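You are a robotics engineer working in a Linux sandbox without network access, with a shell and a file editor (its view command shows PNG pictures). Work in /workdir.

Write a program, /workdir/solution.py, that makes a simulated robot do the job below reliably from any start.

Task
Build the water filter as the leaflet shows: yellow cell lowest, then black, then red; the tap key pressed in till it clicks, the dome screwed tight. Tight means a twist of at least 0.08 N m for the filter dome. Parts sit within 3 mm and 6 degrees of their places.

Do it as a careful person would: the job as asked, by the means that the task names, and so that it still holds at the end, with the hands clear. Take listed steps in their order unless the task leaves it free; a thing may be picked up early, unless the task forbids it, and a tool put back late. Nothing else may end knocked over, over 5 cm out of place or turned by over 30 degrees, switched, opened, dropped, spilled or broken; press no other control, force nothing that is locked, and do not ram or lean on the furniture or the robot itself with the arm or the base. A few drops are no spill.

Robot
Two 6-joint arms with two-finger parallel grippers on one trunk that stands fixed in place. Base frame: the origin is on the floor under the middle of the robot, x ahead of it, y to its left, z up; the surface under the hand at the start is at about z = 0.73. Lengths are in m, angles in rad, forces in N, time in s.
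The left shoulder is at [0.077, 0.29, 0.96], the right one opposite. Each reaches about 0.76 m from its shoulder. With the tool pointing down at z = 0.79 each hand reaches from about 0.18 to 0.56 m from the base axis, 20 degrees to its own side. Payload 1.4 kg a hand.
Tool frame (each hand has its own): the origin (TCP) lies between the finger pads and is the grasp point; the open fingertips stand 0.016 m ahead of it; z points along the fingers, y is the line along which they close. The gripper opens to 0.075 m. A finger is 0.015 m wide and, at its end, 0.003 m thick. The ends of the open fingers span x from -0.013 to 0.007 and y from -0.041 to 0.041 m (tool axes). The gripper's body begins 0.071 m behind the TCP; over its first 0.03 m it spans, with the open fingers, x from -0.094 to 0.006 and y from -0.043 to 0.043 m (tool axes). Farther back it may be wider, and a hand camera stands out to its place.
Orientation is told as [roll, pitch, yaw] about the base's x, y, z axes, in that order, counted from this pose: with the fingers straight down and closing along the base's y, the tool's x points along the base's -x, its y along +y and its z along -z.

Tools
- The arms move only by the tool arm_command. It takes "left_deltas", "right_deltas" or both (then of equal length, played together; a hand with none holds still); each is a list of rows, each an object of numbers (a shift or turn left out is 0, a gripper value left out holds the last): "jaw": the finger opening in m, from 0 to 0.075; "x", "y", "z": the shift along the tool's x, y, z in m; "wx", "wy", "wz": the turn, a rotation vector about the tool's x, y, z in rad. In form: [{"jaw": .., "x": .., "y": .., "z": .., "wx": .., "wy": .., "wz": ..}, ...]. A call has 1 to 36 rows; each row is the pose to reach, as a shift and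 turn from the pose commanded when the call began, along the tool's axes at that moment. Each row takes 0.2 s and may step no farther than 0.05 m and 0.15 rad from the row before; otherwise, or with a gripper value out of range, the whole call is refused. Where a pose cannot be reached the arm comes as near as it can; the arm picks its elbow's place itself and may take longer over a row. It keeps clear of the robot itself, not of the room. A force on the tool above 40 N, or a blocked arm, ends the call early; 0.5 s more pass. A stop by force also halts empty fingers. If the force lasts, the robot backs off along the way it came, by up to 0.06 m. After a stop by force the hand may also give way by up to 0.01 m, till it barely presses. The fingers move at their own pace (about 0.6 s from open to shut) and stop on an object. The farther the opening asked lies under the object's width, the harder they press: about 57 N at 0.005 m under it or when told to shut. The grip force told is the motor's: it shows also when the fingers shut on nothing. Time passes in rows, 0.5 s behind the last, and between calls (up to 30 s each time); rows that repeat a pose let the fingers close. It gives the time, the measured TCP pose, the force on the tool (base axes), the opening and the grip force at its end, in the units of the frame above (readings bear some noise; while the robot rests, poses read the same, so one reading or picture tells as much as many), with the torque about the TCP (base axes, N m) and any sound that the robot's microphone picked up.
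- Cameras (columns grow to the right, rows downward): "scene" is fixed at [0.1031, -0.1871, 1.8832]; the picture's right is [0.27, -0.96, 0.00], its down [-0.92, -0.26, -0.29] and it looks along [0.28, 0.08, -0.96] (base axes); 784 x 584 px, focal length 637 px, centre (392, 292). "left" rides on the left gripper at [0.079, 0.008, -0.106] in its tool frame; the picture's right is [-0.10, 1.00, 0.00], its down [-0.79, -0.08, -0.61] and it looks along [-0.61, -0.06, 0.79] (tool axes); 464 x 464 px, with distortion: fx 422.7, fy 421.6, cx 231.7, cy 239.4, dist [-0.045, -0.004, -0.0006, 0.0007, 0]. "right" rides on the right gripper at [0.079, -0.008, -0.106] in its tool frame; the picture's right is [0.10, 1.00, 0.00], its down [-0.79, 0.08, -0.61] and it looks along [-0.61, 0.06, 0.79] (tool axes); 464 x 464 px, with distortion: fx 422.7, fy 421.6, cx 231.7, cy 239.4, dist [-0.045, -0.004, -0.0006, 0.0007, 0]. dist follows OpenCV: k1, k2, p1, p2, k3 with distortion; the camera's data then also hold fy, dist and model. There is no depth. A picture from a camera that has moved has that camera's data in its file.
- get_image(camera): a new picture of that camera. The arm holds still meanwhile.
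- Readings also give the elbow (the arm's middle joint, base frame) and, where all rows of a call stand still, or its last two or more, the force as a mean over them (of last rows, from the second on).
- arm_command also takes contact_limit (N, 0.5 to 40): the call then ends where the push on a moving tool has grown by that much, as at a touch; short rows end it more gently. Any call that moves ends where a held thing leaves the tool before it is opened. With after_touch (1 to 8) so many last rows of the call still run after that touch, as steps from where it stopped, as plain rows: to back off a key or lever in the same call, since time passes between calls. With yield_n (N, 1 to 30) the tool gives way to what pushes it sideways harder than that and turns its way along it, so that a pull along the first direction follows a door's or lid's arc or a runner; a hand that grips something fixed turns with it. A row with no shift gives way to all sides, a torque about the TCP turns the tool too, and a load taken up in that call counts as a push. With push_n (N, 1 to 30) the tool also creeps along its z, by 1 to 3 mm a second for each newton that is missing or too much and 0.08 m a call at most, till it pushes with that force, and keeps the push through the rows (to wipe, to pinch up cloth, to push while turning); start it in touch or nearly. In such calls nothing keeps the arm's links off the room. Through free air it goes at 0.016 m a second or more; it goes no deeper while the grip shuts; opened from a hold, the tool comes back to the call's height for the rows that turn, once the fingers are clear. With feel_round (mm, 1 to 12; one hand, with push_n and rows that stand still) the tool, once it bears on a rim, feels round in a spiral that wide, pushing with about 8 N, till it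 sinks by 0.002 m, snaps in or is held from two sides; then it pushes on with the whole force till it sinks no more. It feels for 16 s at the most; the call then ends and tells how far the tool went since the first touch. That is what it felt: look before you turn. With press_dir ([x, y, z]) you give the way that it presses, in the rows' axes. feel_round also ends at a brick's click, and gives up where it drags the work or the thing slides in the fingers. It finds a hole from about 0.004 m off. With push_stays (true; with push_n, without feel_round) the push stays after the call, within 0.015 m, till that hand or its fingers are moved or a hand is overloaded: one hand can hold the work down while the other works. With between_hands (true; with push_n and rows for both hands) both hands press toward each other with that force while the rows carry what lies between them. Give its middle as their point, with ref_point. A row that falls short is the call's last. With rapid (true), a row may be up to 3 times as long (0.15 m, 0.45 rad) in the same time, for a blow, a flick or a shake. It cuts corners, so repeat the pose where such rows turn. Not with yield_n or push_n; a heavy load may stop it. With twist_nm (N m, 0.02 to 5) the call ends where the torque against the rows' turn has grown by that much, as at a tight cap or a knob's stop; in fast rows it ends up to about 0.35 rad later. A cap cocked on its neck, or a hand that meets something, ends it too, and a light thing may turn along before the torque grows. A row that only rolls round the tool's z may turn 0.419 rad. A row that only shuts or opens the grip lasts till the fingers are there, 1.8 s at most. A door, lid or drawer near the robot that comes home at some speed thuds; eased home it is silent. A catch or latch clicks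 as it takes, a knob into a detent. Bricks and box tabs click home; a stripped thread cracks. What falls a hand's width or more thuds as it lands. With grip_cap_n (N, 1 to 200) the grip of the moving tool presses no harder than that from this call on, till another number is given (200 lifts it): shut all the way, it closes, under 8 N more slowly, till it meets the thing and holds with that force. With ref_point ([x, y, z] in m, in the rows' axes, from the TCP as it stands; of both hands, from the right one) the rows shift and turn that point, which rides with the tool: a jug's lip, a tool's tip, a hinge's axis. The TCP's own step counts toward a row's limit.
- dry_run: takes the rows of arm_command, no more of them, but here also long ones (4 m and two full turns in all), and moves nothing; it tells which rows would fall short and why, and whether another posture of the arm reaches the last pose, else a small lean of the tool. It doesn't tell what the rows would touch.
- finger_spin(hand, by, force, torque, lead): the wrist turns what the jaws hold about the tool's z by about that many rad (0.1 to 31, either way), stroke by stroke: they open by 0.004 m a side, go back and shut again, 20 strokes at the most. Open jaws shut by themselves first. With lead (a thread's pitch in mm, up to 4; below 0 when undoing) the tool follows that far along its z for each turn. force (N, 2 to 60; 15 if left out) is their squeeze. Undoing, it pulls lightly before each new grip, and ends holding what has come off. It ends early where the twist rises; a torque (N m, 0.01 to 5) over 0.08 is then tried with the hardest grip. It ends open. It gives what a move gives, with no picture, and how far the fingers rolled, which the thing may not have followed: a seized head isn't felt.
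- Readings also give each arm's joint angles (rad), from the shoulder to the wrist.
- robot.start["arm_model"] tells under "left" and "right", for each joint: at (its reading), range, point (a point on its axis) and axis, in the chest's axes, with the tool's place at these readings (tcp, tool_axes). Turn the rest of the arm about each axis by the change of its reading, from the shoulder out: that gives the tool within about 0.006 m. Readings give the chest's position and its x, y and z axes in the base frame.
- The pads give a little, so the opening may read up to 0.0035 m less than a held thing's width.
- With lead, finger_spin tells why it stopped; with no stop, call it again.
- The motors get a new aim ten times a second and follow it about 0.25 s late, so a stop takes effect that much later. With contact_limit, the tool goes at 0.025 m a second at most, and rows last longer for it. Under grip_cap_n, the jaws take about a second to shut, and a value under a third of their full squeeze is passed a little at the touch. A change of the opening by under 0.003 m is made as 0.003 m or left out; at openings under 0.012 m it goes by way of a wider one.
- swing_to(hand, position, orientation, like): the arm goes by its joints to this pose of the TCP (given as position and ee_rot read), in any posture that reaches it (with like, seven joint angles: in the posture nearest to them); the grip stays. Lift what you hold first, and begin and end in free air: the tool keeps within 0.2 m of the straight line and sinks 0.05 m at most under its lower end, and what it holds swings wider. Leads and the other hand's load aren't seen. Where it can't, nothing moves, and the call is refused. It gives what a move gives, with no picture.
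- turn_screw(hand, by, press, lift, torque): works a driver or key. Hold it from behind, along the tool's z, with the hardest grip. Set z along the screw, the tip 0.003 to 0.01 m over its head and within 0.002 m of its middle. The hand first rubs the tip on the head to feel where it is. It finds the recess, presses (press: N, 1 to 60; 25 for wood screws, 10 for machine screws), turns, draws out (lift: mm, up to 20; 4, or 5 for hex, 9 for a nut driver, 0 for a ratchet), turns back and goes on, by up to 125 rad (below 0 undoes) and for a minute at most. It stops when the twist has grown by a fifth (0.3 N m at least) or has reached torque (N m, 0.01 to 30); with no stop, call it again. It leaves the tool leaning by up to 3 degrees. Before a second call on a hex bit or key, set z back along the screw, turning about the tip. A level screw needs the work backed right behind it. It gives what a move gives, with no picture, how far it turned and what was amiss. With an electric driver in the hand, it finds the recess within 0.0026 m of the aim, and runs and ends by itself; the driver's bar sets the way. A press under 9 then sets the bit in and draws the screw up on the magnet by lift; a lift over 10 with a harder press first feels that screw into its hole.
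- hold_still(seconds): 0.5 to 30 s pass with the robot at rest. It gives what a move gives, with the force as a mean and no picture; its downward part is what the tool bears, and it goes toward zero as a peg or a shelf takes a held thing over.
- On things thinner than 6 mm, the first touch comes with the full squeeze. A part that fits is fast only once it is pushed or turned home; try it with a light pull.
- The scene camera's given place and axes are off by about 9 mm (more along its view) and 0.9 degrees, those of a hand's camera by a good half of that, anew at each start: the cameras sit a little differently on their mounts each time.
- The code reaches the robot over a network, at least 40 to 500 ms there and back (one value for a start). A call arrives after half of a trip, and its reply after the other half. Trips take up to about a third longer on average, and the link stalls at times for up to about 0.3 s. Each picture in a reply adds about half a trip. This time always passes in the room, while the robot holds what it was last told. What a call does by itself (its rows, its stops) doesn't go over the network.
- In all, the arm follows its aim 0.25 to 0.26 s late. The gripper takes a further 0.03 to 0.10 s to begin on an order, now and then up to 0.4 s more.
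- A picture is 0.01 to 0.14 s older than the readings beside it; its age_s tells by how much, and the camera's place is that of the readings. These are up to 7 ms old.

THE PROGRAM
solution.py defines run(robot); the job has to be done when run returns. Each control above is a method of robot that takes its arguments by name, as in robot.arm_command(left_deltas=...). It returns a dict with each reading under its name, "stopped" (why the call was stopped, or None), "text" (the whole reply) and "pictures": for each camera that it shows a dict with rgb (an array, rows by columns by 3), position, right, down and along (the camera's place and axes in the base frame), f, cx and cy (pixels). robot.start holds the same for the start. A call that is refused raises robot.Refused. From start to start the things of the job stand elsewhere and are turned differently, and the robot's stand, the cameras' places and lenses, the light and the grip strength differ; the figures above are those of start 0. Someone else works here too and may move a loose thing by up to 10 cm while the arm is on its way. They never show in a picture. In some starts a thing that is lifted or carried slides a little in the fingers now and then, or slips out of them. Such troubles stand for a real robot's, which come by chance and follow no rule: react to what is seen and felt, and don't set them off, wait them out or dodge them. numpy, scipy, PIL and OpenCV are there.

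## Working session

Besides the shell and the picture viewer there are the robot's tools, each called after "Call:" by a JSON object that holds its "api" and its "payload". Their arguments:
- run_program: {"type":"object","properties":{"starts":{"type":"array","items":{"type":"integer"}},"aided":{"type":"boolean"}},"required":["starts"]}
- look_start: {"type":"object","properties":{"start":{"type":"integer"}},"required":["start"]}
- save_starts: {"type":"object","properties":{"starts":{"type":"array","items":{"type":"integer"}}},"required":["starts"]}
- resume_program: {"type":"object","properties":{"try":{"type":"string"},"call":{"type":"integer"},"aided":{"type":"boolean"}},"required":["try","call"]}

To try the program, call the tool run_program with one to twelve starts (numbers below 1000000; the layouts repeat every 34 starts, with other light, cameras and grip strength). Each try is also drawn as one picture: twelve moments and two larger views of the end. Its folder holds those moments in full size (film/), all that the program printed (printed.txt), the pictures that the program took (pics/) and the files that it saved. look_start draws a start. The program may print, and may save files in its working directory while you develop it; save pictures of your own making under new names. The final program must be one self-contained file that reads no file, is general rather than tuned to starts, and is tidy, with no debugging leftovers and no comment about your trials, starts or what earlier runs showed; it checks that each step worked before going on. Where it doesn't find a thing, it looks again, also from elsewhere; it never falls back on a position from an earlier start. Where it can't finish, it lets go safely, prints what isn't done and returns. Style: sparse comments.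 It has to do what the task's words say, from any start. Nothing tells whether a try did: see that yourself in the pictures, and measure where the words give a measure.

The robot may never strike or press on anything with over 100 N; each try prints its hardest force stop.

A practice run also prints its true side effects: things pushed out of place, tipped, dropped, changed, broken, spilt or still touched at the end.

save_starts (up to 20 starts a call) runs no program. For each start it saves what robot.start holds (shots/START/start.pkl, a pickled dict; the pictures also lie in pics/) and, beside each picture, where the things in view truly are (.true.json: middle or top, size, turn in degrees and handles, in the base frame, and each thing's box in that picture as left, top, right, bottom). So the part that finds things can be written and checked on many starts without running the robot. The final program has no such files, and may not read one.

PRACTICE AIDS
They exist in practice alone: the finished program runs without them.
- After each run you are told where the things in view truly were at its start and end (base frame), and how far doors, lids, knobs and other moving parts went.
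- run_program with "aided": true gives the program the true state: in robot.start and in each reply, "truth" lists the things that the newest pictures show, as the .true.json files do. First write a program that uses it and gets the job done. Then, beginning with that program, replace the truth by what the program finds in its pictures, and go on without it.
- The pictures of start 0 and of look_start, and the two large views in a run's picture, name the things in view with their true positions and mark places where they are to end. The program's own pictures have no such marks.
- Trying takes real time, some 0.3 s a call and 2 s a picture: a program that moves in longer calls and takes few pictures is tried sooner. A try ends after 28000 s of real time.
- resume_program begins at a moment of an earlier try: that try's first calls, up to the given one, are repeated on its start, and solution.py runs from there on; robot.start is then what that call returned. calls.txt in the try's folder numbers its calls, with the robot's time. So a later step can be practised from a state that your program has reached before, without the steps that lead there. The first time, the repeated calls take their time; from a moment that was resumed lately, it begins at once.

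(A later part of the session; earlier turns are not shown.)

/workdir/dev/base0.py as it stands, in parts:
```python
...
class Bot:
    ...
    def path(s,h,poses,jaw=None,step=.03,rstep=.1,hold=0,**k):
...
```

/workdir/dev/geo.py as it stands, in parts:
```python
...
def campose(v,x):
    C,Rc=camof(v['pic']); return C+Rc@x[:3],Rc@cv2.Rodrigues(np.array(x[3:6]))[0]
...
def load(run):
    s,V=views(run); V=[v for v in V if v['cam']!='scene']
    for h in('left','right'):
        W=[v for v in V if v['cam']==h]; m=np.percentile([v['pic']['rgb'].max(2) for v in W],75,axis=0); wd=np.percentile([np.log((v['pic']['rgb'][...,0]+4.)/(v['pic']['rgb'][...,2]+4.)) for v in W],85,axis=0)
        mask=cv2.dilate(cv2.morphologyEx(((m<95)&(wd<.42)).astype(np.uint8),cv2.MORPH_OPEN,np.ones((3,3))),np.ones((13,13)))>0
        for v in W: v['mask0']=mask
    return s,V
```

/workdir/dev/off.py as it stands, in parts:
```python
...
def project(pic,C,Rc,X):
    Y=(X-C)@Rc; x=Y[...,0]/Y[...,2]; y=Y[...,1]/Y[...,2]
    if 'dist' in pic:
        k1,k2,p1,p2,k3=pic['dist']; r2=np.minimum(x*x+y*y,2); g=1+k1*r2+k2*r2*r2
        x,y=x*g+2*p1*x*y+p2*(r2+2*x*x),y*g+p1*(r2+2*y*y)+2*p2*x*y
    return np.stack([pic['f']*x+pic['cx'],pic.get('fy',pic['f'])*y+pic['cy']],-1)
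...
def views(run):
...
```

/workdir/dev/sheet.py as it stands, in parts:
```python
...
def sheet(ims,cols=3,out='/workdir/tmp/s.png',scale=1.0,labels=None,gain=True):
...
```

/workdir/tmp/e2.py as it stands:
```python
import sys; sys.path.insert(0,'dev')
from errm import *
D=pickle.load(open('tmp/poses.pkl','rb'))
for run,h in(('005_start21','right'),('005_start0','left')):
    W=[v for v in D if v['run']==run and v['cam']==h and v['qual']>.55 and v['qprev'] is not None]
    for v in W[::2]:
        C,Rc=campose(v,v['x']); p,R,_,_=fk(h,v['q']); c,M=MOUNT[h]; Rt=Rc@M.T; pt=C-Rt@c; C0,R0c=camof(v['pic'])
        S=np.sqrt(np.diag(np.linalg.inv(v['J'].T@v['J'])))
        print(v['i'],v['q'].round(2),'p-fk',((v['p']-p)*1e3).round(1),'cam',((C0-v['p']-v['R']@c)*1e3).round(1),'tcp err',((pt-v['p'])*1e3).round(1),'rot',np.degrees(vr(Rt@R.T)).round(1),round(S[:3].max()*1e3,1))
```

```bash
cd /workdir; cat dev/base0.py; cat dev/errm.py
```

```text
import math, time, pickle, os
import numpy as np, cv2
from scipy.spatial.transform import Rotation as Rot
R0=np.diag([-1.,1.,-1.])
def rv(v): return Rot.from_rotvec(v).as_matrix()
def vr(R): return Rot.from_matrix(R).as_rotvec()
def ori(yaw,pitch=0.,roll=0.):
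    return rv([0,0,yaw])@rv([0,-pitch,0])@rv([roll,0,0])@R0
def from_rpy(e): return Rot.from_euler('xyz',e).as_matrix()@R0
def to_rpy(R): return Rot.from_matrix(R@R0).as_euler('xyz')
class Kin:
    def __init__(s,start,h):
        m=start['arm_model'][h]; idx=[0,1,3,4,5,6]
        C=np.array(start['chest axes']).T; c=np.array(start['chest position'])
        s.q0=np.array(m['at'])[idx]; s.lim=np.array(m['range'])[idx]
        s.pt=np.array(m['point'])[idx]@C.T+c; a=np.array(m['axis'])[idx]@C.T
        s.ax=a/np.linalg.norm(a,axis=1)[:,None]
        s.p0=C@np.array(m['tcp'])+c; U,_,V=np.linalg.svd(C@np.array(m['tool_axes']).T); s.R0=U@V
    def fk(s,q,full=False):
        R=np.eye(3); t=np.zeros(3); P=[];A=[]
        for i in range(6):
            P.append(R@s.pt[i]+t); A.append(R@s.ax[i])
            r=cv2.Rodrigues(s.ax[i]*(q[i]-s.q0[i]))[0]
            t=t+R@(s.pt[i]-r@s.pt[i]); R=R@r
        p=R@s.p0+t
        return (p,R@s.R0,np.array(P),np.array(A)) if full else (p,R@s.R0)
    def ik(s,p,R,q=None,it=60):
        q=s.q0.copy() if q is None else np.array(q,float)
        for _ in range(it):
            pp,RR,P,A=s.fk(q,True)
            e=np.r_[p-pp,.2*cv2.Rodrigues(R@RR.T)[0].ravel()]
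            if np.linalg.norm(e)<2e-5: break
            J=np.vstack([np.cross(A,pp-P).T,.2*A.T])
            d=np.linalg.solve(J.T@J+1e-4*np.eye(6),J.T@e)
            q=np.clip(q+d*min(1,.4/np.abs(d).max()),s.lim[:,0],s.lim[:,1])
        return q,np.linalg.norm(e)
class Bot:
    def __init__(s,robot):
        s.r=robot; s.last=dict(robot.start); s.log=[]
        s.cmd={h:s.pose(h) for h in ('left','right')}
        s.kin={h:Kin(robot.start,h) for h in ('left','right')} if 'arm_model' in robot.start else None
    def pose(s,h): return np.array(s.last[h+'_position']),from_rpy(s.last[h+'_ee_rot'])
    def q(s,h): return np.array(s.last[h+'_joint angles'])[[0,1,3,4,5,6]]
    def call(s,name,tag='',**k):
        o=getattr(s.r,name)(**k); s.last.update(o); s.log.append(dict(o,call=name,tag=tag,cmd=dict(s.cmd))); return o
    def path(s,h,poses,jaw=None,step=.03,rstep=.1,hold=0,**k):
        p0,Ra=s.cmd[h]; pts=[]; pc,Rc=p0,Ra
        for p,R in poses:
            p=np.array(p,float); w=vr(Rc.T@R); n=max(1,math.ceil(max(np.linalg.norm(p-pc)/step,np.linalg.norm(w)/rstep)))
            pts+=[(pc+(p-pc)*i/n,Rc@rv(w*i/n)) for i in range(1,n+1)]; pc,Rc=p,R
        pts+=[pts[-1]]*hold
        while pts:
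            part,pts=pts[:36],pts[36:]; p0,Ra=s.cmd[h]; rows=[]
            for p,R in part:
                d=Ra.T@(p-p0); w=vr(Ra.T@R)
                rows.append(dict(zip(('x','y','z','wx','wy','wz'),map(float,np.r_[d,w]))))
                if jaw is not None: rows[-1]['jaw']=jaw
            s.cmd[h]=part[-1]
            o=s.call('arm_command',**{h+'_deltas':rows},**k)
            if o['stopped']: print('STOP',o['stopped']); s.cmd[h]=s.pose(h); break
        return o
    def go(s,h,p,R,**k): return s.path(h,[(p,R)],**k)
    def shot(s,c,tag=''): return s.call('get_image',tag=tag,camera=c)
    def save(s): pickle.dump((s.r.start,s.log),open('log.pkl','wb'))

def aik(h,p,R):
    sy=.3 if h=='left' else -.3; sg=-1 if h=='left' else 1
    W=np.asarray(p)-.1662*R[:,2]-.044*R[:,0]
    az=math.atan2(W[1]-sy,W[0]-.06); u=np.array([math.cos(az),math.sin(az),0]); n=np.array([-u[1],u[0],0]); up=np.array([0,0,1.])
    z=R[:,2]; zu,zz,zn=z@u,z[2],z@n
    ph=math.atan2(zu,-zz)
    r=math.hypot(W[0]-.06,W[1]-sy)-.02-.074*math.sin(ph); hh=W[2]-.96+.074*math.cos(ph)
    a,bb=.264,math.hypot(.245,.06); d=math.hypot(r,hh)
    c=(d*d-a*a-bb*bb)/(2*a*bb)
    if abs(c)>=1: return None
    el=math.acos(c); q2=math.atan2(r,hh)-math.atan2(bb*math.sin(el),a+bb*math.cos(el))
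    q3=el+math.atan2(.06,.245); q4=math.pi-ph-q2-q3+math.pi/2
    q4-=math.pi/2
    q5=math.pi/2+(-sg)*math.asin(zn)
    a5=u*math.cos(ph)+up*math.sin(ph)
    q6=math.atan2(np.cross(-a5,R[:,0])@z,-a5@R[:,0])*sg
    return np.array([sg*az,q2,q3,q4+0,q5,q6])
LIM=np.array([[-2.58,3.0],[-1.53,2.05],[.33,3.05],[-1.53,1.53],[.04,3.1],[-2.05,2.05]])
def reach(h,p,R,m=.05):
    q=aik(h,p,R); return q is not None and (q>LIM[:,0]+m).all() and (q<LIM[:,1]-m).all()

def hand_points(w=.075):
    P=[]
    for s in (-1,1):
        for t in np.linspace(0,1,6):
            z=.016-.087*t
            for x in (.004,-.008-.086*t**1.5,-.002-.043*t**1.5):
                P.append([x,s*(w/2+.002+.004*t),z])
            P.append([-.004-.03*t,s*(w/2+.003+.025*t),z])
    for x in (-.094,-.044,.006):
        for y in (-.045,0,.045):
            for z in (-.071,-.1): P.append([x,y,z])
    for z in (-.13,-.17,-.21,-.25):
        for a in range(8): P.append([-.044+.04*math.cos(a*.785),.04*math.sin(a*.785),z])
    for d in np.vstack([np.eye(3),-np.eye(3)]): P.append(np.array([.085,0,-.113])+.025*d)
    P+=[[.02,0,-.13],[.05,0,-.12]]
    return np.array(P)
HP=hand_points()
def clearance(p,R,things,P=HP):
    X=P@R.T+p; d=(X[:,2]-.742).min()
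    for t in things:
        if t['name'] in ('teak board','wooden tray','filter leaflet') or 'size' not in t: continue
        c=np.array(t['centre']); r=max(t['size'][:2])/2
        a=np.hypot(X[:,0]-c[0],X[:,1]-c[1])-r; b=X[:,2]-t['foot_top_z'][1]
        d=min(d,np.where((a>0)&(b>0),np.hypot(a,b),np.maximum(a,b)).min())
    bx=[t for t in things if t['name']=='teak board'][0]['centre'][0]
    d=min(d,(((bx+.18)+(X[:,2]-.73)*.5-X[:,0])*.85).min())
    by=[t for t in things if t['name']=='teak board'][0]['centre'][1]
    d=min(d,by+.48-X[:,1].max(),by+.41-(p-.1662*R[:,2]-.044*R[:,0])[1])
    d=min(d,np.maximum(X[:,0]-.19,X[:,2]-.90).min())
    return d
CAMP={'left':np.array([.079,.008,-.106]),'right':np.array([.079,-.008,-.106])}
CAMA={'left':np.array([-.61,-.06,.79]),'right':np.array([-.61,.06,.79])}
CAMD={'left':np.array([-.79,-.08,-.61]),'right':np.array([-.79,.08,-.61])}
def safe_path(b,h,p,R,things,m=.015):
    p0,Ra=b.cmd[h]
    def ok(poses):
        pc,Rc=p0,Ra
        for pp,RR in poses:
            w=vr(Rc.T@RR)
            for t in np.linspace(0,1,15)[1:]:
                x=pc+(pp-pc)*t; r=Rc@rv(w*t)
                if clearance(x,r,things)<m or not reach(h,x,r,.01): return False
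            pc,Rc=pp,RR
        return True
    if ok([(p,R)]): return [(p,R)]
    for z in (.86,.9,.93,.96,1.0):
        for back in (0,.15,.3):
            sh=np.array([.06,.3 if h=='left' else -.3,0])
            a=p0+(sh-p0)*back; a[2]=max(p0[2],z); c=p+(sh-p)*back; c[2]=max(p[2],z)
            P=[(a,Ra),(c,R),(p,R)]
            if ok(P): return P
from geo import *
PT=np.array([[.06,0,.919],[.08,0,.96],[.08,0,1.224],[.325,0,1.284],[.3645,0,1.21],[.325,0,1.1746]])
QN=np.array([0,0,np.pi/2,np.pi/2,np.pi/2,0])
def axes(h):
    s=1 if h=='left' else -1
    return np.array([[0,0,-s],[0,1,0],[0,1,0],[0,1,0],[s,0,0],[0,0,s]],float),PT+[0,.3*s,0],np.array([.281,.3*s,1.0437])
def fk(h,q,extra=None):
    AX,P0,p0=axes(h); R=np.eye(3); t=np.zeros(3); P=[];A=[]
    for i in range(6):
        P.append(R@P0[i]+t); A.append(R@AX[i]); r=cv2.Rodrigues(AX[i]*(q[i]-QN[i]))[0]
        if extra is not None: r=cv2.Rodrigues(extra[i])[0]@r
        t=t+R@(P0[i]-r@P0[i]); R=R@r
    return R@p0+t,R@R0,np.array(P),np.array(A)
def grav(h,q):
    p,R,P,A=fk(h,q); W=p-.1662*R[:,2]-.044*R[:,0]
    ms=[(1.3,(P[1]+P[2])/2,1),(.9,(P[2]+P[3])/2,2),(.45,P[4],3),(.4,W+.01*R[:,2],4),(.6,W+.075*R[:,2]+.005*R[:,0],5)]
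    return np.array([sum(m*9.81*A[i]@np.cross(c-P[i],[0,0,-1]) for m,c,k in ms if k>=i) for i in range(6)])
MOUNT={}
for h,s in(('left',1),('right',-1)):
    U,_,V_=np.linalg.svd(np.array([[-.0975*s,-.7868,-.6092],[.9952,-.077*s,-.0595*s],[0,-.6123,.7906]])); MOUNT[h]=(np.array([.0792,.0077*s,-.1073]),U@V_)
```

```bash
cd /workdir; cat dev/geo.py; cat dev/off.py; cat dev/sheet.py
```

```text
from off import *
from scipy.ndimage import map_coordinates
from scipy.optimize import minimize
# mm: solids (rin,rout,z0,z1), rims (r,z), walls (r,z0,z1)
G={'yellow':dict(s=[(0,16.5,0,20)],r=[(16.4,19.5),(16.3,.5)],w=[(16.5,2,18)]),
 'lid':dict(s=[(0,73,8,12),(0,10,12,39),(0,12,28,37)],r=[(73,12),(12.6,36)],w=[]),
 'deck':dict(s=[(21,75,7,11),(71.3,75,7,19),(21,24.5,7,26)],r=[(75,19),(71.3,18.5),(21.2,25.5),(24.7,26),(75,7),(71,11.5),(24.7,11.5),(21,7)],w=[]),
 'ring':dict(s=[],r=[(70,0),(70,85),(70.6,77),(70.6,68)],w=[(70,2,65)]),
 'sleeve':dict(s=[(17.5,24.5,53,65)],r=[(24.5,65),(17.3,64),(20.5,1),(24.5,53)],w=[(20.5,4,50),(24.5,54,64)]),
 'case':dict(s=[(0,27,0,20),(0,7,20,47)],r=[(27.2,20.4),(7,46),(27,0)],w=[(7,23,44)]),
 'dome':dict(s=[(0,29,0,40),(0,24,40,50),(0,14,50,57)],r=[(29,0),(29,21)],w=[(29,2,35)]),
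 'tank':dict(s=[(0,74,0,18),(0,70,18,21.5)],r=[(74,0),(70,125),(74.2,18.4),(70,22),(28.8,25),(66.4,124.5)],w=[(70,25,122)]),
 'tap':dict(s=[(7,12,36,57)],r=[(7.2,57),(12,57),(12,36)],w=[(12,38,55)]),
 'key':dict(s=[(0,22,0,22)],r=[],w=[])}
G['red']=G['black']=G['yellow']
def places(v):
    P={n:np.r_[t['centre'][:2],.742] for n,t in v['truth'].items() if n in G and (t['tilt']==0 or n=='key')}
    if 'tank' in P: P['tank']=P['tank']+[.019,0,0]; P['tap']=P['tank']-[.1,0,0]
    return P
def hidden(X,C,P,glass=False):
    D=C-X; out=np.zeros(len(X),bool); a=D[:,0]**2+D[:,1]**2+1e-12
    for n,c in P.items():
        S=G[n]['s']+([(67,70,0,125 if n=='tank' else 85)] if glass and n in('tank','ring') else [])+([(0,20,0,60)] if glass and n=='sleeve' else [])
        Y=X-c; tm=-(Y[:,0]*D[:,0]+Y[:,1]*D[:,1])/a
        for ri,ro,z0,z1 in np.array(S).reshape(-1,4)*1e-3:
            e=.0006; t0=(z0+e-Y[:,2])/D[:,2]; t1=(z1-e-Y[:,2])/D[:,2]
            lo=np.clip(np.minimum(t0,t1),0,1); hi=np.clip(np.maximum(t0,t1),0,1)
            rr=lambda t:np.hypot(Y[:,0]+t*D[:,0],Y[:,1]+t*D[:,1])
            out|=(hi>lo)&(rr(np.clip(tm,lo,hi))<ro-e)&(np.maximum(rr(lo),rr(hi))>ri+e)
    return out
def prep(v,mask):
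    im=cv2.GaussianBlur(v['pic']['rgb'].astype(np.float32),(0,0),.8)
    nm=cv2.GaussianBlur(im.mean(2),(0,0),2)+12
    M=np.array([[.33,.33,.33],[.9,0,-.9],[-.45,.9,-.45]],np.float32); f=im@M.T
    v['gx']=cv2.Sobel(f,-1,1,0)/8/nm[...,None]; v['gy']=cv2.Sobel(f,-1,0,1)/8/nm[...,None]; v['mask']=mask
    w=np.log(im[...,0]+4)-np.log(im[...,2]+4); v['wood']=np.clip((w-.3)*5,-1,1)*(~mask)
def samp(a,u): 
    u=u.astype(np.float32); s=u.shape[:-1]; u=u.reshape(-1,1,2) if u.ndim==2 else u
    return cv2.remap(a,u[...,0],u[...,1],cv2.INTER_LINEAR).reshape(s+a.shape[2:])
def campose(v,x):
    C,Rc=camof(v['pic']); return C+Rc@x[:3],Rc@cv2.Rodrigues(np.array(x[3:6]))[0]
def circle(r,z,n):
    th=np.arange(n)*2*np.pi/n; U=np.stack([np.cos(th),np.sin(th),0*th],1)
    return U*r+[0,0,z],np.stack([-U[:,1],U[:,0],0*th],1)
def model(v,C,P,names=None):
    X=[];T=[];ID=[]
    for n,c in P.items():
        if names and n not in names: continue
        d=np.linalg.norm(c-C)
        for k,(r,z) in enumerate(G[n]['r']):
            x,t=circle(r*1e-3,z*1e-3,int(np.clip(r*.5/d,12,120))); X.append(x+c);T.append(t);ID+=[(n,'r',k)]*len(x)
        h=(C-c)[:2]; L=np.linalg.norm(h)
        for k,(r,z0,z1) in enumerate(G[n]['w']):
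            if L<r*1.05e-3: continue
            for s in(-1,1):
                a=math.atan2(h[1],h[0])+s*math.acos(r*1e-3/L); zz=np.linspace(z0,z1,int(np.clip((z1-z0)*.06/d,3,15)))*1e-3
                X.append(c+np.stack([0*zz+r*1e-3*math.cos(a),0*zz+r*1e-3*math.sin(a),zz],1));T.append(np.tile([0,0,1.],(len(zz),1)));ID+=[(n,'w',k)]*len(zz)
    return np.vstack(X),np.vstack(T),np.array(ID,object)
def seen(v,C,Rc,X,P,occl=True):
    u=project(v['pic'],C,Rc,X); H,W=v['mask'].shape
    ok=((X-C)@Rc[:,2]>.04)&(u[:,0]>4)&(u[:,0]<W-5)&(u[:,1]>4)&(u[:,1]<H-5)
    ok[ok]=~v['mask'][u[ok,1].astype(int),u[ok,0].astype(int)]
    if occl: ok[ok]=~hidden(X[ok],C,P)
    return ok
def normals(v,C,Rc,X,T):
    u=project(v['pic'],C,Rc,X); t=project(v['pic'],C,Rc,X+1e-4*T)-u; t/=np.linalg.norm(t,axis=1)[:,None]+1e-12
    return u,np.stack([-t[:,1],t[:,0]],1)
def prof(v,u,n,k):
    q=u[:,None]+k[None,:,None]*n[:,None]; gx,gy=samp(v['gx'],q),samp(v['gy'],q)
    a=np.linalg.norm(gx*n[:,None,0,None]+gy*n[:,None,1,None],axis=2); b=np.linalg.norm(gx*n[:,None,1,None]-gy*n[:,None,0,None],axis=2)
    return np.maximum(a-b,0)
def match(v,u,n,reach):
    k=np.arange(-reach-1,reach+1.1,.5); M=prof(v,u,n,k)
    pk=(M[:,1:-1]>=M[:,:-2])&(M[:,1:-1]>M[:,2:]); S=np.sqrt(M[:,1:-1])*pk*np.exp(-.7*(k[1:-1]/reach)**2)
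    j=S.argmax(1)+1; i=np.arange(len(u)); a,b,c=M[i,j-1],M[i,j],M[i,j+1]
    off=k[j]+.5*np.clip(.5*(a-c)/(a-2*b+c-1e-9),-.5,.5)
    return u+off[:,None]*n,np.clip((b-.012)/.04,0,1)*(S.max(1)>0)
def refine(v,x,sched=(8,5,3,2),x0=None,sig=(.01,.03)):
    P=places(v); x0=x.copy() if x0 is None else x0
    for reach in sched:
        C,Rc=campose(v,x); X,T,ID=model(v,C,P); ok=seen(v,C,Rc,X,P); X,T,ID=X[ok],T[ok],ID[ok]
        if len(X)<10: v['obs']=None; return x
        u,n=normals(v,C,Rc,X,T); m,w=match(v,u,n,reach)
        f=lambda y:np.r_[w*((project(v['pic'],*campose(v,y),X)-m)*n).sum(1),(y-x0)/np.repeat(sig,3)]
        o=least_squares(f,x,loss='cauchy',f_scale=max(.5,reach/4),max_nfev=6,x_scale=.01); x=o.x
    r=((project(v['pic'],*campose(v,x),X)-m)*n).sum(1)
    v['obs']=(X,T,ID,m,n,w,r); v['qual']=(w*(abs(r)<1)).sum()/len(w); v['J']=o.jac
    return x
def coarse(v,x):
    P=places(v); b=np.array(v['truth']['board']['centre']) if 'board' in v['truth'] else P['tank']-[.02,0,0]
    gx,gy=np.meshgrid(np.arange(-.21,.2,.008),np.arange(-.46,.46,.008)); X=np.stack([gx.ravel()+b[0],gy.ravel()+b[1],0*gx.ravel()+.742],1)
    on=(abs(gx.ravel())<.18)&(abs(gy.ravel())<.43); x0=x.copy()
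    for s in (14,7,3):
        C,Rc=campose(v,x); lab=np.where(on&~hidden(X,C,P,True),1.,-1.); u=project(v['pic'],C,Rc,X); z=(X-C)@Rc[:,2]
        ok=(z>.05)&(abs(u-232).max(1)<280); B=cv2.GaussianBlur(v['wood'],(0,0),s); Wt=cv2.GaussianBlur((~v['mask']).astype(np.float32),(0,0),s); B=B/(Wt+.05)
        Xo,lo=X[ok],lab[ok]
        def f(y):
            u=project(v['pic'],*campose(v,y),Xo); return np.r_[wt*(samp(B,u)-lo),(y-x0)/np.repeat((.004,.03),3)]
        wt=samp(Wt,u[ok])**3*(abs(u[ok]-232).max(1)<215)*.25/z[ok]
        x=least_squares(lambda y:f(y-1),x+1,diff_step=1e-3,max_nfev=12,x_scale=.01).x-1
    return x
def overlay(v,x):
    C,Rc=campose(v,x); P=places(v); X,T,ID=model(v,C,P); ok=seen(v,C,Rc,X,P); im=v['pic']['rgb'][:,:,::-1].copy()
    im=np.clip(im*1.3,0,255).astype(np.uint8)
    for u in project(v['pic'],C,Rc,X[ok]): cv2.circle(im,tuple((u*8).astype(int)),6,(0,255,0),-1,cv2.LINE_AA,3)
    return im
def load(run):
    s,V=views(run); V=[v for v in V if v['cam']!='scene']
    for h in('left','right'):
        W=[v for v in V if v['cam']==h]; m=np.percentile([v['pic']['rgb'].max(2) for v in W],75,axis=0); wd=np.percentile([np.log((v['pic']['rgb'][...,0]+4.)/(v['pic']['rgb'][...,2]+4.)) for v in W],85,axis=0)
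        mask=cv2.dilate(cv2.morphologyEx(((m<95)&(wd<.42)).astype(np.uint8),cv2.MORPH_OPEN,np.ones((3,3))),np.ones((13,13)))>0
        for v in W: v['mask0']=mask
    return s,V
import sys; sys.path.insert(0,'/workdir/dev')
from base0 import *
from sheet import sheet
from scipy.optimize import least_squares
np.set_printoptions(precision=4,suppress=True,linewidth=170)
SHORT={'filter tank':'tank','tap key':'key','mineral stone case':'case','filter deck':'deck','cartridge sleeve':'sleeve','sand cell':'yellow','charcoal cell':'black','resin cell':'red','filter dome':'dome','tank ring':'ring','tank lid':'lid','teak board':'board'}
def project(pic,C,Rc,X):
    Y=(X-C)@Rc; x=Y[...,0]/Y[...,2]; y=Y[...,1]/Y[...,2]
    if 'dist' in pic:
        k1,k2,p1,p2,k3=pic['dist']; r2=np.minimum(x*x+y*y,2); g=1+k1*r2+k2*r2*r2
        x,y=x*g+2*p1*x*y+p2*(r2+2*x*x),y*g+p1*(r2+2*y*y)+2*p2*x*y
    return np.stack([pic['f']*x+pic['cx'],pic.get('fy',pic['f'])*y+pic['cy']],-1)
def camof(pic):
    U,_,V=np.linalg.svd(np.stack([pic['right'],pic['down'],pic['along']],1)); return np.array(pic['position']),U@V
def views(run):
    s,L=pickle.load(open(f'/workdir/runs/{run}/log.pkl','rb')); last=dict(s); V=[]; prevq={}; TT={}
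    for l in [s]+L:
        for t in l.get('truth',[]):
            if t['name'] in SHORT: TT.setdefault(SHORT[t['name']],t)
    for i,l in enumerate(L):
        if 't' in l:
            for h in ('left','right'):
                if np.abs(np.array(l[h+'_joint angles'])-last[h+'_joint angles']).max()>.01: prevq[h]=np.array(last[h+'_joint angles'])[[0,1,3,4,5,6]]
        last.update(l); TT.update({SHORT[t['name']]:t for t in l.get('truth',[]) if t['name'] in SHORT})
        for c,p in l['pictures'].items():
            v=dict(i=i,cam=c,pic=p,tag=l['tag'],truth=dict(TT))
            if c!='scene':
                v['q']=np.array(last[c+'_joint angles'])[[0,1,3,4,5,6]]; v['qprev']=prevq.get(c)
                v['p']=np.array(last[c+'_position']); v['R']=from_rpy(last[c+'_ee_rot']); v['w']=last[c+'_grip_width']
            V.append(v)
    return s,V
import sys,cv2,numpy as np
def sheet(ims,cols=3,out='/workdir/tmp/s.png',scale=1.0,labels=None,gain=True):
    L=[]
    for i,im in enumerate(ims):
        lab=labels[i] if labels else ''
        if isinstance(im,str): lab=lab or im.split('/')[-1][:-4]; im=cv2.imread(im)
        if gain: im=np.clip(im*min(2.0,235/np.percentile(im,99.5)),0,255).astype(np.uint8)
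        im=cv2.resize(im,None,fx=scale,fy=scale,interpolation=cv2.INTER_CUBIC if scale>1 else cv2.INTER_AREA)
        cv2.putText(im,str(lab),(4,16),0,.5,(0,255,255),1); L.append(im)
    h=max(i.shape[0] for i in L); w=max(i.shape[1] for i in L)
    L=[np.pad(i,((0,h-i.shape[0]),(0,w-i.shape[1]),(0,0))) for i in L]
    cols=min(cols,len(L))
    while len(L)%cols: L.append(L[0]*0)
    cv2.imwrite(out,np.vstack([np.hstack(L[k:k+cols]) for k in range(0,len(L),cols)]))
if __name__=='__main__':
    sheet(sys.argv[3:],int(sys.argv[1]),scale=float(sys.argv[2]))
```

View /workdir/start0/pics/000_scene.png

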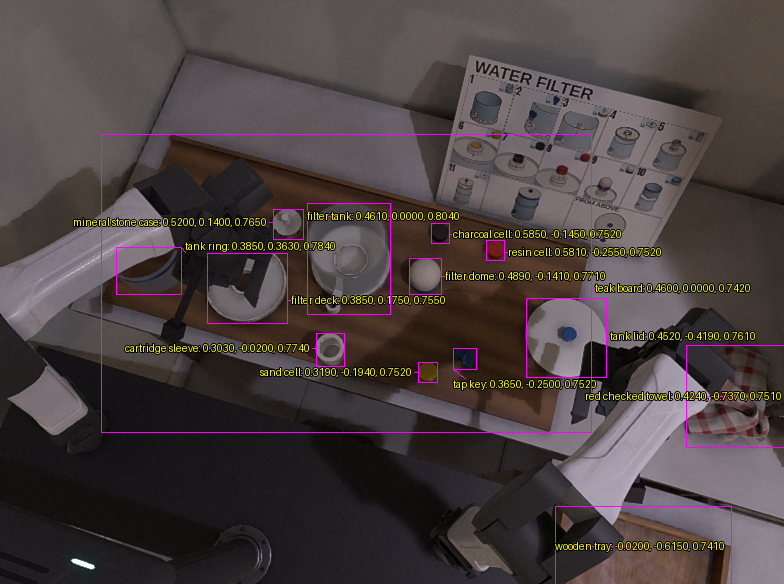

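```bash
cd /workdir; cat dev/e2.py; cat dev/e3.py; cat tmp/e4.py; python -c "
import pickle
T=pickle.load(open('tmp/truth.pkl','rb'))
for n,t in T[0].items(): print(n,t)
s=pickle.load(open('shots/0/start.pkl','rb'))
print(s.keys()); print(s['text'][:3000])
"
```

```text
def run(robot):
    b=Bot(robot); T={t['name']:t for t in robot.start['truth']}; rng=np.random.default_rng(int(robot.start['left_position'][0]*1e4))
    b.go('left',[.25,.33,1.0],ori(.1)); b.go('right',[.25,-.45,1.0],ori(-.5))
    for c in ('scene','left','right'): T.update({t['name']:t for t in b.shot(c)['truth']})
    things=list(T.values()); tk=np.array(T['filter tank']['centre'])
    tg={n:np.array(t['centre']) for n,t in T.items()}; tg['tap']=np.array([tk[0]-.082,tk[1],.78]); tg['filter tank']=tk+[.019,0,.02]
    plan={'left':[('filter deck',8,.2,.36),('tank ring',6,.22,.36),('mineral stone case',4,.16,.22),('cartridge sleeve',4,.16,.22),('filter tank',10,.22,.38),('tap',4,.17,.24)],
          'right':[('tank lid',8,.2,.36),('tap key',6,.15,.2),('resin cell',3,.15,.2),('filter dome',5,.17,.24),('filter tank',10,.22,.38),('tap',3,.17,.24)]}
    for h in plan:
        sy=.3 if h=='left' else -.3; home=b.cmd[h]
        for n,cnt,d0,d1 in plan[h]:
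            k=0
            for _ in range(1500):
                az=math.atan2(tg[n][1]-sy,tg[n][0]-.06)
                R=ori(az+rng.uniform(-1.3,1.3),rng.uniform(-.5,.85),rng.uniform(-.25,.25))
                v=CAMA[h]-.22*CAMD[h]; v/=np.linalg.norm(v)
                p=tg[n]-R@(CAMP[h]+v*rng.uniform(d0,d1))
                if not reach(h,p,R,.1) or clearance(p,R,things)<.022: continue
                P=safe_path(b,h,p,R,things)
                if P is None: continue
                b.path(h,P,step=.045,rstep=.14,hold=2); b.shot(h,n); k+=1
                if k==cnt: break
            print(h,n,k)
        b.path(h,safe_path(b,h,*home,things)); b.shot('scene')
    b.save()
def run(robot):
    b=Bot(robot); rng=np.random.default_rng(2); T={t['name']:t for t in robot.start['truth']}
    bx,by,_=T['teak board']['centre']
    b.go('left',[.33,.28,1.0],ori(0,.9)); b.go('right',[.33,-.32,1.0],ori(0,.2))
    for w in (.075,.055,.035,.015,0):
        b.go('left',*b.cmd['left'],jaw=w,hold=4); b.shot('left','jaw')
    b.go('left',[.25,.28,1.0],ori(0,.2),jaw=.075)
    h='right'; K=b.kin[h]
    for p,R in (([.46,0,.93],ori(.6,.6)),([.35,-.25,.85],ori(0,.2))):
        b.go(h,p,R); q0=aik(h,p,R)
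        q=q0.copy()
        for k in range(36):
            q=q0+(q-q0)*.9+rng.normal(size=6)*np.array([.004,.012,.01,.006,.007,.006])*rng.choice([.4,1,2])
            b.go(h,*K.fk(q),tag='fr',hold=int(rng.choice([0,0,3])))
            if k%9==0: b.call('hold_still',tag='wait',seconds=2)
    for pit in (.2,.6):
        b.go(h,[bx+.03,-.25+by,.82],ori(0,pit),jaw=0); b.go(h,[bx+.03,-.25+by,.78],ori(0,pit))
        for z in np.arange(.772,.70,-.006):
            o=b.go(h,[bx+.03,-.25+by,z],ori(0,pit),tag='press'); print(round(z,3),o['right_position'],o['right_ee_rot'],o['right_wrist_force'],o['right_ft_torque'])
            if o['right_wrist_force'][2]>24 or o['stopped']: break
        b.go(h,[bx+.03,-.25+by,.82],ori(0,pit))
    b.save()
import sys; sys.path.insert(0,'dev')
from errm import *
D=pickle.load(open('tmp/poses.pkl','rb'))
def skew(v): return np.array([[0,-v[2],v[1]],[v[2],0,-v[0]],[-v[1],v[0],0]])
G_=[]
for run in sorted(set(v['run'] for v in D)):
  s,L=pickle.load(open(f'runs/{run}/log.pkl','rb'))
  for h in('left','right'):
    W=[v for v in D if v['run']==run and v['cam']==h and v['qual']>.55 and v['qprev'] is not None]
    for v in W:
        p,R,P,A=fk(h,v['q']); v['g']=grav(h,v['q']); v['sg']=np.tanh((v['q']-v['qprev'])/.02); c,M=MOUNT[h]; v['er']=aik(h,*L[v['i']]['cmd'][h])-v['q']
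        v['Jt']=np.vstack([np.cross(A,p-P).T,A.T]); Z=np.zeros((3,3)); I=np.eye(3)
        v['A']=np.hstack([v['Jt']*.03,np.block([[R,skew(R@c)@R],[Z,R]])*np.repeat([.005,.008],3),np.vstack([I,Z])*.01,np.vstack([-skew(p-P[0]),I])*.015])
        C,Rc=campose(v,v['x']); Rt=Rc@M.T; pt=C-Rt@c; v['e']=np.r_[pt-v['p'],vr(Rt@v['R'].T)]
        Tm=np.block([[Rc,skew(Rt@c)@Rc],[np.zeros((3,3)),Rc]]); S=Tm@np.linalg.inv(v['J'].T@v['J'])@Tm.T*.5+np.diag([.0003**2]*3+[.0007**2]*3); v['L']=np.linalg.cholesky(np.linalg.inv(S)).T
    G_.append(W)
def test(name,f):
    n=f(G_[0][0]).shape[0]*6; N=18*len(G_)+n; A=[];b=[]
    for k,W in enumerate(G_):
        for v in W:
            a=np.zeros((6,N)); a[:,18*k:18*k+18]=v['A']; a[:,-n:]=np.hstack([v['Jt']*r*.02 for r in f(v)]); A.append(v['L']@a); b.append(v['L']@v['e'])
    A=np.array(A);b=np.array(b);w=np.ones(len(b))
    for it in range(6):
        AA=(A*w[:,None,None]).reshape(-1,N); x=np.linalg.solve(AA.T@AA+np.eye(N),AA.T@(b*w[:,None]).ravel()); chi=((b-A@x)**2).mean(1); w=1/np.sqrt(1+chi/2)
    print(name,round(np.median(chi),2),round(np.log(1+chi/2).mean(),3)); print((x[-n:]*20).reshape(-1,6).round(1))
    return x[:-n].reshape(-1,18)
band=np.array([.004,.012,.01,.006,.007,.006]); kp=np.array([80,80,80,10,10,10])
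test('g sg',lambda v:np.array([v['g'],v['sg']]))
test('g e',lambda v:np.array([v['g'],v['er']/band]))
test('g tanh e',lambda v:np.array([v['g'],np.tanh(v['er']/band*2)]))
for t0 in(.3,1):
    x=test('g tanh tau',lambda v:np.array([v['g'],np.tanh((v['er']-v['g']/kp)/band/t0)]))
test('all',lambda v:np.array([v['g'],v['sg'],v['er']/band,np.tanh((v['er']-v['g']/kp)/band*2)]))
x=x*np.r_[[30]*6,[5]*3,[8]*3,[10]*3,[15]*3]; print(x.round(0)); print(x.mean(0).round(1),x.std(0).round(1))
mineral stone case {'name': 'mineral stone case', 'centre': [0.52, 0.14, 0.765], 'size': [0.054, 0.054, 0.047], 'yaw': -90.0, 'tilt': 0, 'foot_top_z': [0.742, 0.789]}
filter deck {'name': 'filter deck', 'centre': [0.385, 0.175, 0.755], 'size': [0.15, 0.15, 0.027], 'yaw': -90.0, 'tilt': 0, 'foot_top_z': [0.742, 0.769]}
cartridge sleeve {'name': 'cartridge sleeve', 'centre': [0.303, -0.02, 0.774], 'size': [0.049, 0.049, 0.065], 'yaw': 49.0, 'tilt': 0, 'foot_top_z': [0.742, 0.807]}
sand cell {'name': 'sand cell', 'centre': [0.319, -0.194, 0.752], 'size': [0.033, 0.033, 0.02], 'yaw': -147.0, 'tilt': 0, 'foot_top_z': [0.742, 0.762]}
charcoal cell {'name': 'charcoal cell', 'centre': [0.585, -0.145, 0.752], 'size': [0.033, 0.033, 0.02], 'yaw': 146.0, 'tilt': 0, 'foot_top_z': [0.742, 0.762]}
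resin cell {'name': 'resin cell', 'centre': [0.581, -0.255, 0.752], 'size': [0.033, 0.033, 0.02], 'yaw': -18.0, 'tilt': 0, 'foot_top_z': [0.742, 0.762]}
tank ring {'name': 'tank ring', 'centre': [0.385, 0.363, 0.784], 'size': [0.14, 0.14, 0.085], 'yaw': -84.0, 'tilt': 0, 'foot_top_z': [0.742, 0.827]}
tank lid {'name': 'tank lid', 'centre': [0.452, -0.419, 0.761], 'size': [0.146, 0.146, 0.039], 'yaw': -134.0, 'tilt': 0, 'foot_top_z': [0.742, 0.781], 'box': [163, 184, 309, 302]}
tap key {'name': 'tap key', 'centre': [0.365, -0.25, 0.752], 'size': [0.03, 0.021, 0.04], 'yaw': -9.0, 'tilt': 108, 'foot_top_z': [0.736, 0.768], 'box': [402, 162, 452, 198]}
filter dome {'name': 'filter dome', 'centre': [0.489, -0.141, 0.771], 'size': [0.058, 0.058, 0.059], 'yaw': 179.0, 'tilt': 0, 'foot_top_z': [0.742, 0.801], 'box': [448, 263, 477, 326]}
filter tank {'name': 'filter tank', 'centre': [0.461, 0.0, 0.804], 'size': [0.148, 0.186, 0.125], 'yaw': -90.0, 'tilt': 0, 'foot_top_z': [0.742, 0.867]}
teak board {'name': 'teak board', 'centre': [0.46, 0.0, 0.742], 'size': [0.86, 0.36, 0.024], 'yaw': -90.0, 'tilt': 0, 'foot_top_z': [0.73, 0.754], 'box': [213, 65, 476, 368]}
red checked towel {'name': 'red checked towel', 'centre': [0.424, -0.737, 0.751], 'corners': [[0.518, -0.779, 0.738], [0.467, -0.63, 0.741], [0.346, -0.67, 0.74], [0.41, -0.83, 0.746]], 'top_z': 0.807, 'own_corners': [[0.417, -0.645, 0.731], [0.355, -0.778, 0.731], [0.43, -0.826, 0.741], [0.454, -0.665, 0.731]], 'lies_open': 0.25, 'box': [-13, 164, 30, 273]}
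wooden tray {'name': 'wooden tray', 'centre': [-0.02, -0.615, 0.741], 'size': [0.4, 0.28, 0.062], 'yaw': 0.0, 'tilt': 0, 'foot_top_z': [0.71, 0.772], 'handles': [[-0.215, -0.615, 0.766], [0.174, -0.615, 0.766]]}
dict_keys(['stopped', 'text', 't', 'left_position', 'left_ee_rot', 'left_wrist_force', 'left_ft_torque', 'left_grip_width', 'left_grasp_force', 'left_joint angles', 'left_elbow', 'right_position', 'right_ee_rot', 'right_wrist_force', 'right_ft_torque', 'right_grip_width', 'right_grasp_force', 'right_joint angles', 'right_elbow', 'chest position', 'chest axes', 'pictures', 'arm_model'])
t: 0.0
left_position: [0.3065, 0.1271, 0.9811]
left_ee_rot: [0.004, 0.007, -0.005]
left_wrist_force: [0.0, 0.3, -0.4]
left_ft_torque: [-0.01, 0.02, 0.0]
left_grip_width: 0.0749
left_grasp_force: 0.0
left_joint angles: [0.538, 0.26, 0.0, 1.527, 1.361, 1.571, 0.532]
left_elbow: [0.136, 0.2552, 1.215]
right_position: [0.2687, -0.4553, 0.9794]
right_ee_rot: [-0.002, 0.0, -0.002]
right_wrist_force: [-0.4, 0.6, -0.5]
right_ft_torque: [0.02, 0.02, 0.0]
right_grip_width: 0.0749
right_grasp_force: 0.0
right_joint angles: [-0.55, 0.093, 0.0, 1.731, 1.318, 1.573, -0.548]
right_elbow: [0.0979, -0.3231, 1.223]
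chest position: [0.0001, 0.0001, 0.9599]
chest axes: [[1.0, -0.0002, 0.0], [0.0002, 1.0, 0.0], [0.0, 0.0, 1.0]]
```

View /workdir/tmp/leaf0.png

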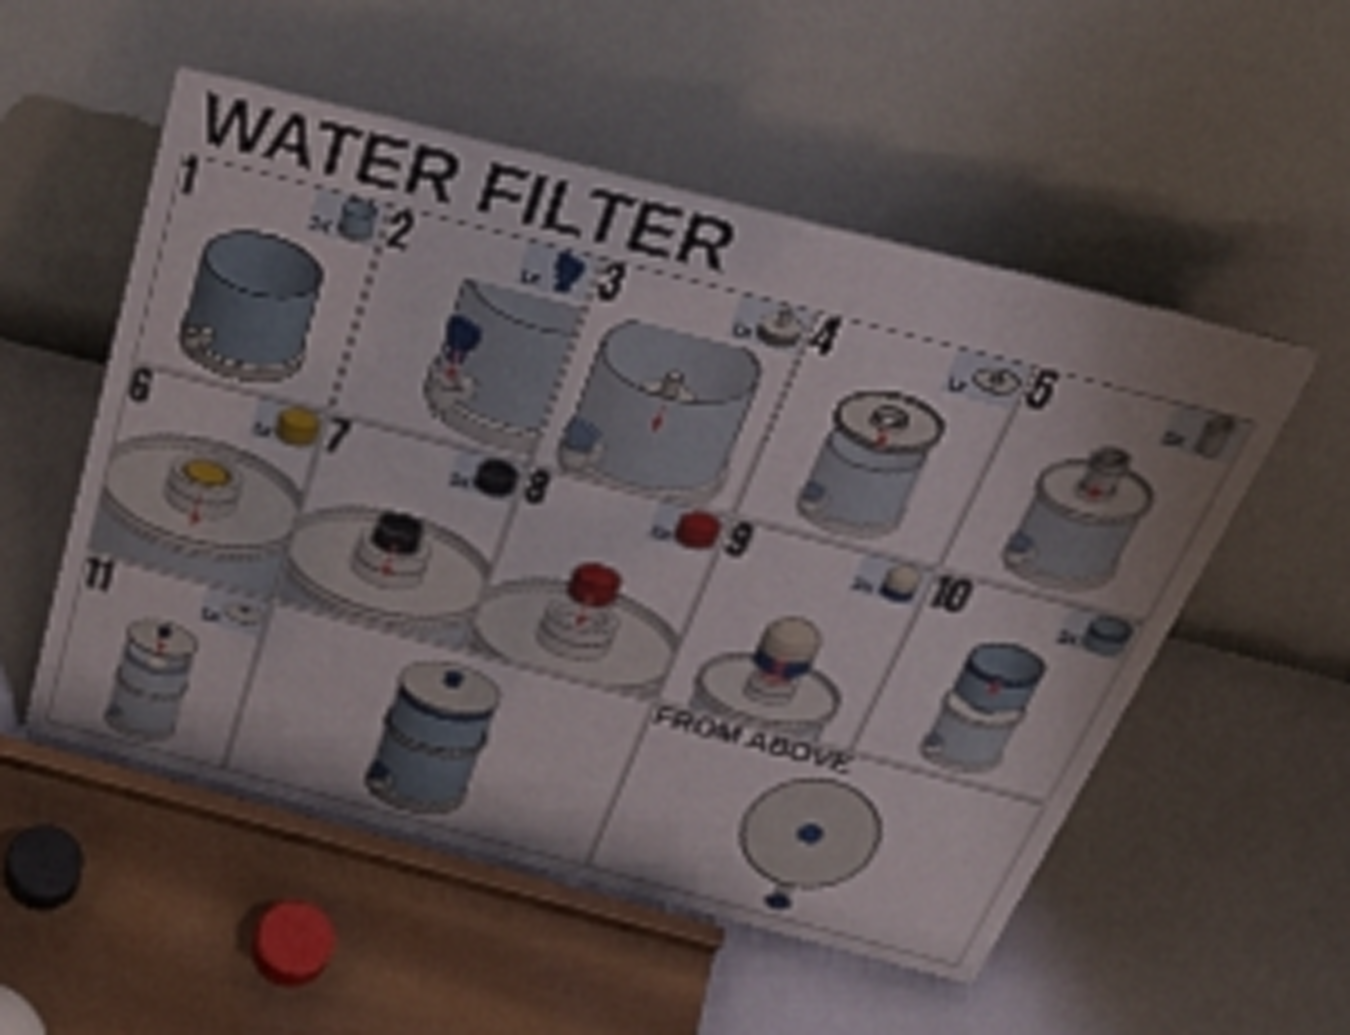

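```bash
cd /workdir; cat > tmp/k1.py <<'E'
import sys; sys.path.insert(0,'dev')
from errm import *
D=pickle.load(open('tmp/poses.pkl','rb'))
print(D[0].keys())
ims=[];lab=[]
for v in D:
    if 'key' not in v['truth'] or v['qual']<.4: continue
    C,Rc=campose(v,v['x']); c=np.array(v['truth']['key']['centre']); d=(c-C)@Rc[:,2]
    u=project(v['pic'],C,Rc,c)
    if d<.05 or d>.21 or u.min()<50 or u.max()>410: continue
    s=int(.03*423/d); x,y=u.astype(int); im=np.pad(v['pic']['rgb'][:,:,::-1],((100,100),(100,100),(0,0)))[y+100-s:y+100+s,x+100-s:x+100+s]
    ims.append(cv2.resize(im,(260,260),interpolation=cv2.INTER_CUBIC)); lab.append(f"{v['run'][4:]} {v['i']}")
print(len(ims)); sheet(ims[:24],6,labels=lab)
E
python tmp/k1.py
```

```text
dict_keys(['run', 'i', 'cam', 'x', 'q', 'qprev', 'p', 'R', 'J', 'qual', 'pic', 'tag'])Traceback (most recent call last):
  File "/workdir/tmp/k1.py", line 7, in <module>
    if 'key' not in v['truth'] or v['qual']<.4: continue
                    ~^^^^^^^^^
KeyError: 'truth'
```

```bash
cd /workdir; cat > tmp/k1.py <<'E'
import sys; sys.path.insert(0,'dev')
from errm import *
D=pickle.load(open('tmp/poses.pkl','rb'))
ims=[];lab=[];K=[]
for run in sorted(set(v['run'] for v in D)):
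  s,V=views(run); V={(v['i'],v['cam']):v for v in V}
  for v in D:
    if v['run']!=run: continue
    w=V[v['i'],v['cam']]; v['truth']=w['truth']; v['pic']=w['pic']
    if 'key' not in v['truth'] or v['qual']<.4: continue
    C,Rc=campose(v,v['x']); c=np.array(v['truth']['key']['centre']); d=(c-C)@Rc[:,2]
    u=project(v['pic'],C,Rc,c)
    if d<.05 or d>.21 or u.min()<50 or u.max()>410: continue
    s=int(.03*423/d); x,y=u.astype(int); im=np.pad(v['pic']['rgb'][:,:,::-1],((100,100),(100,100),(0,0)))[y+100-s:y+100+s,x+100-s:x+100+s]
    ims.append(cv2.resize(im,(260,260),interpolation=cv2.INTER_CUBIC)); lab.append(f"{v['run'][4:]} {v['i']}"); K.append((run,v['pic'],C,Rc,v['truth']['key']))
pickle.dump(K,open('tmp/keyviews.pkl','wb'))
print(len(ims)); sheet(ims[:24],6,labels=lab)
E
python tmp/k1.py
```

```text
15
```

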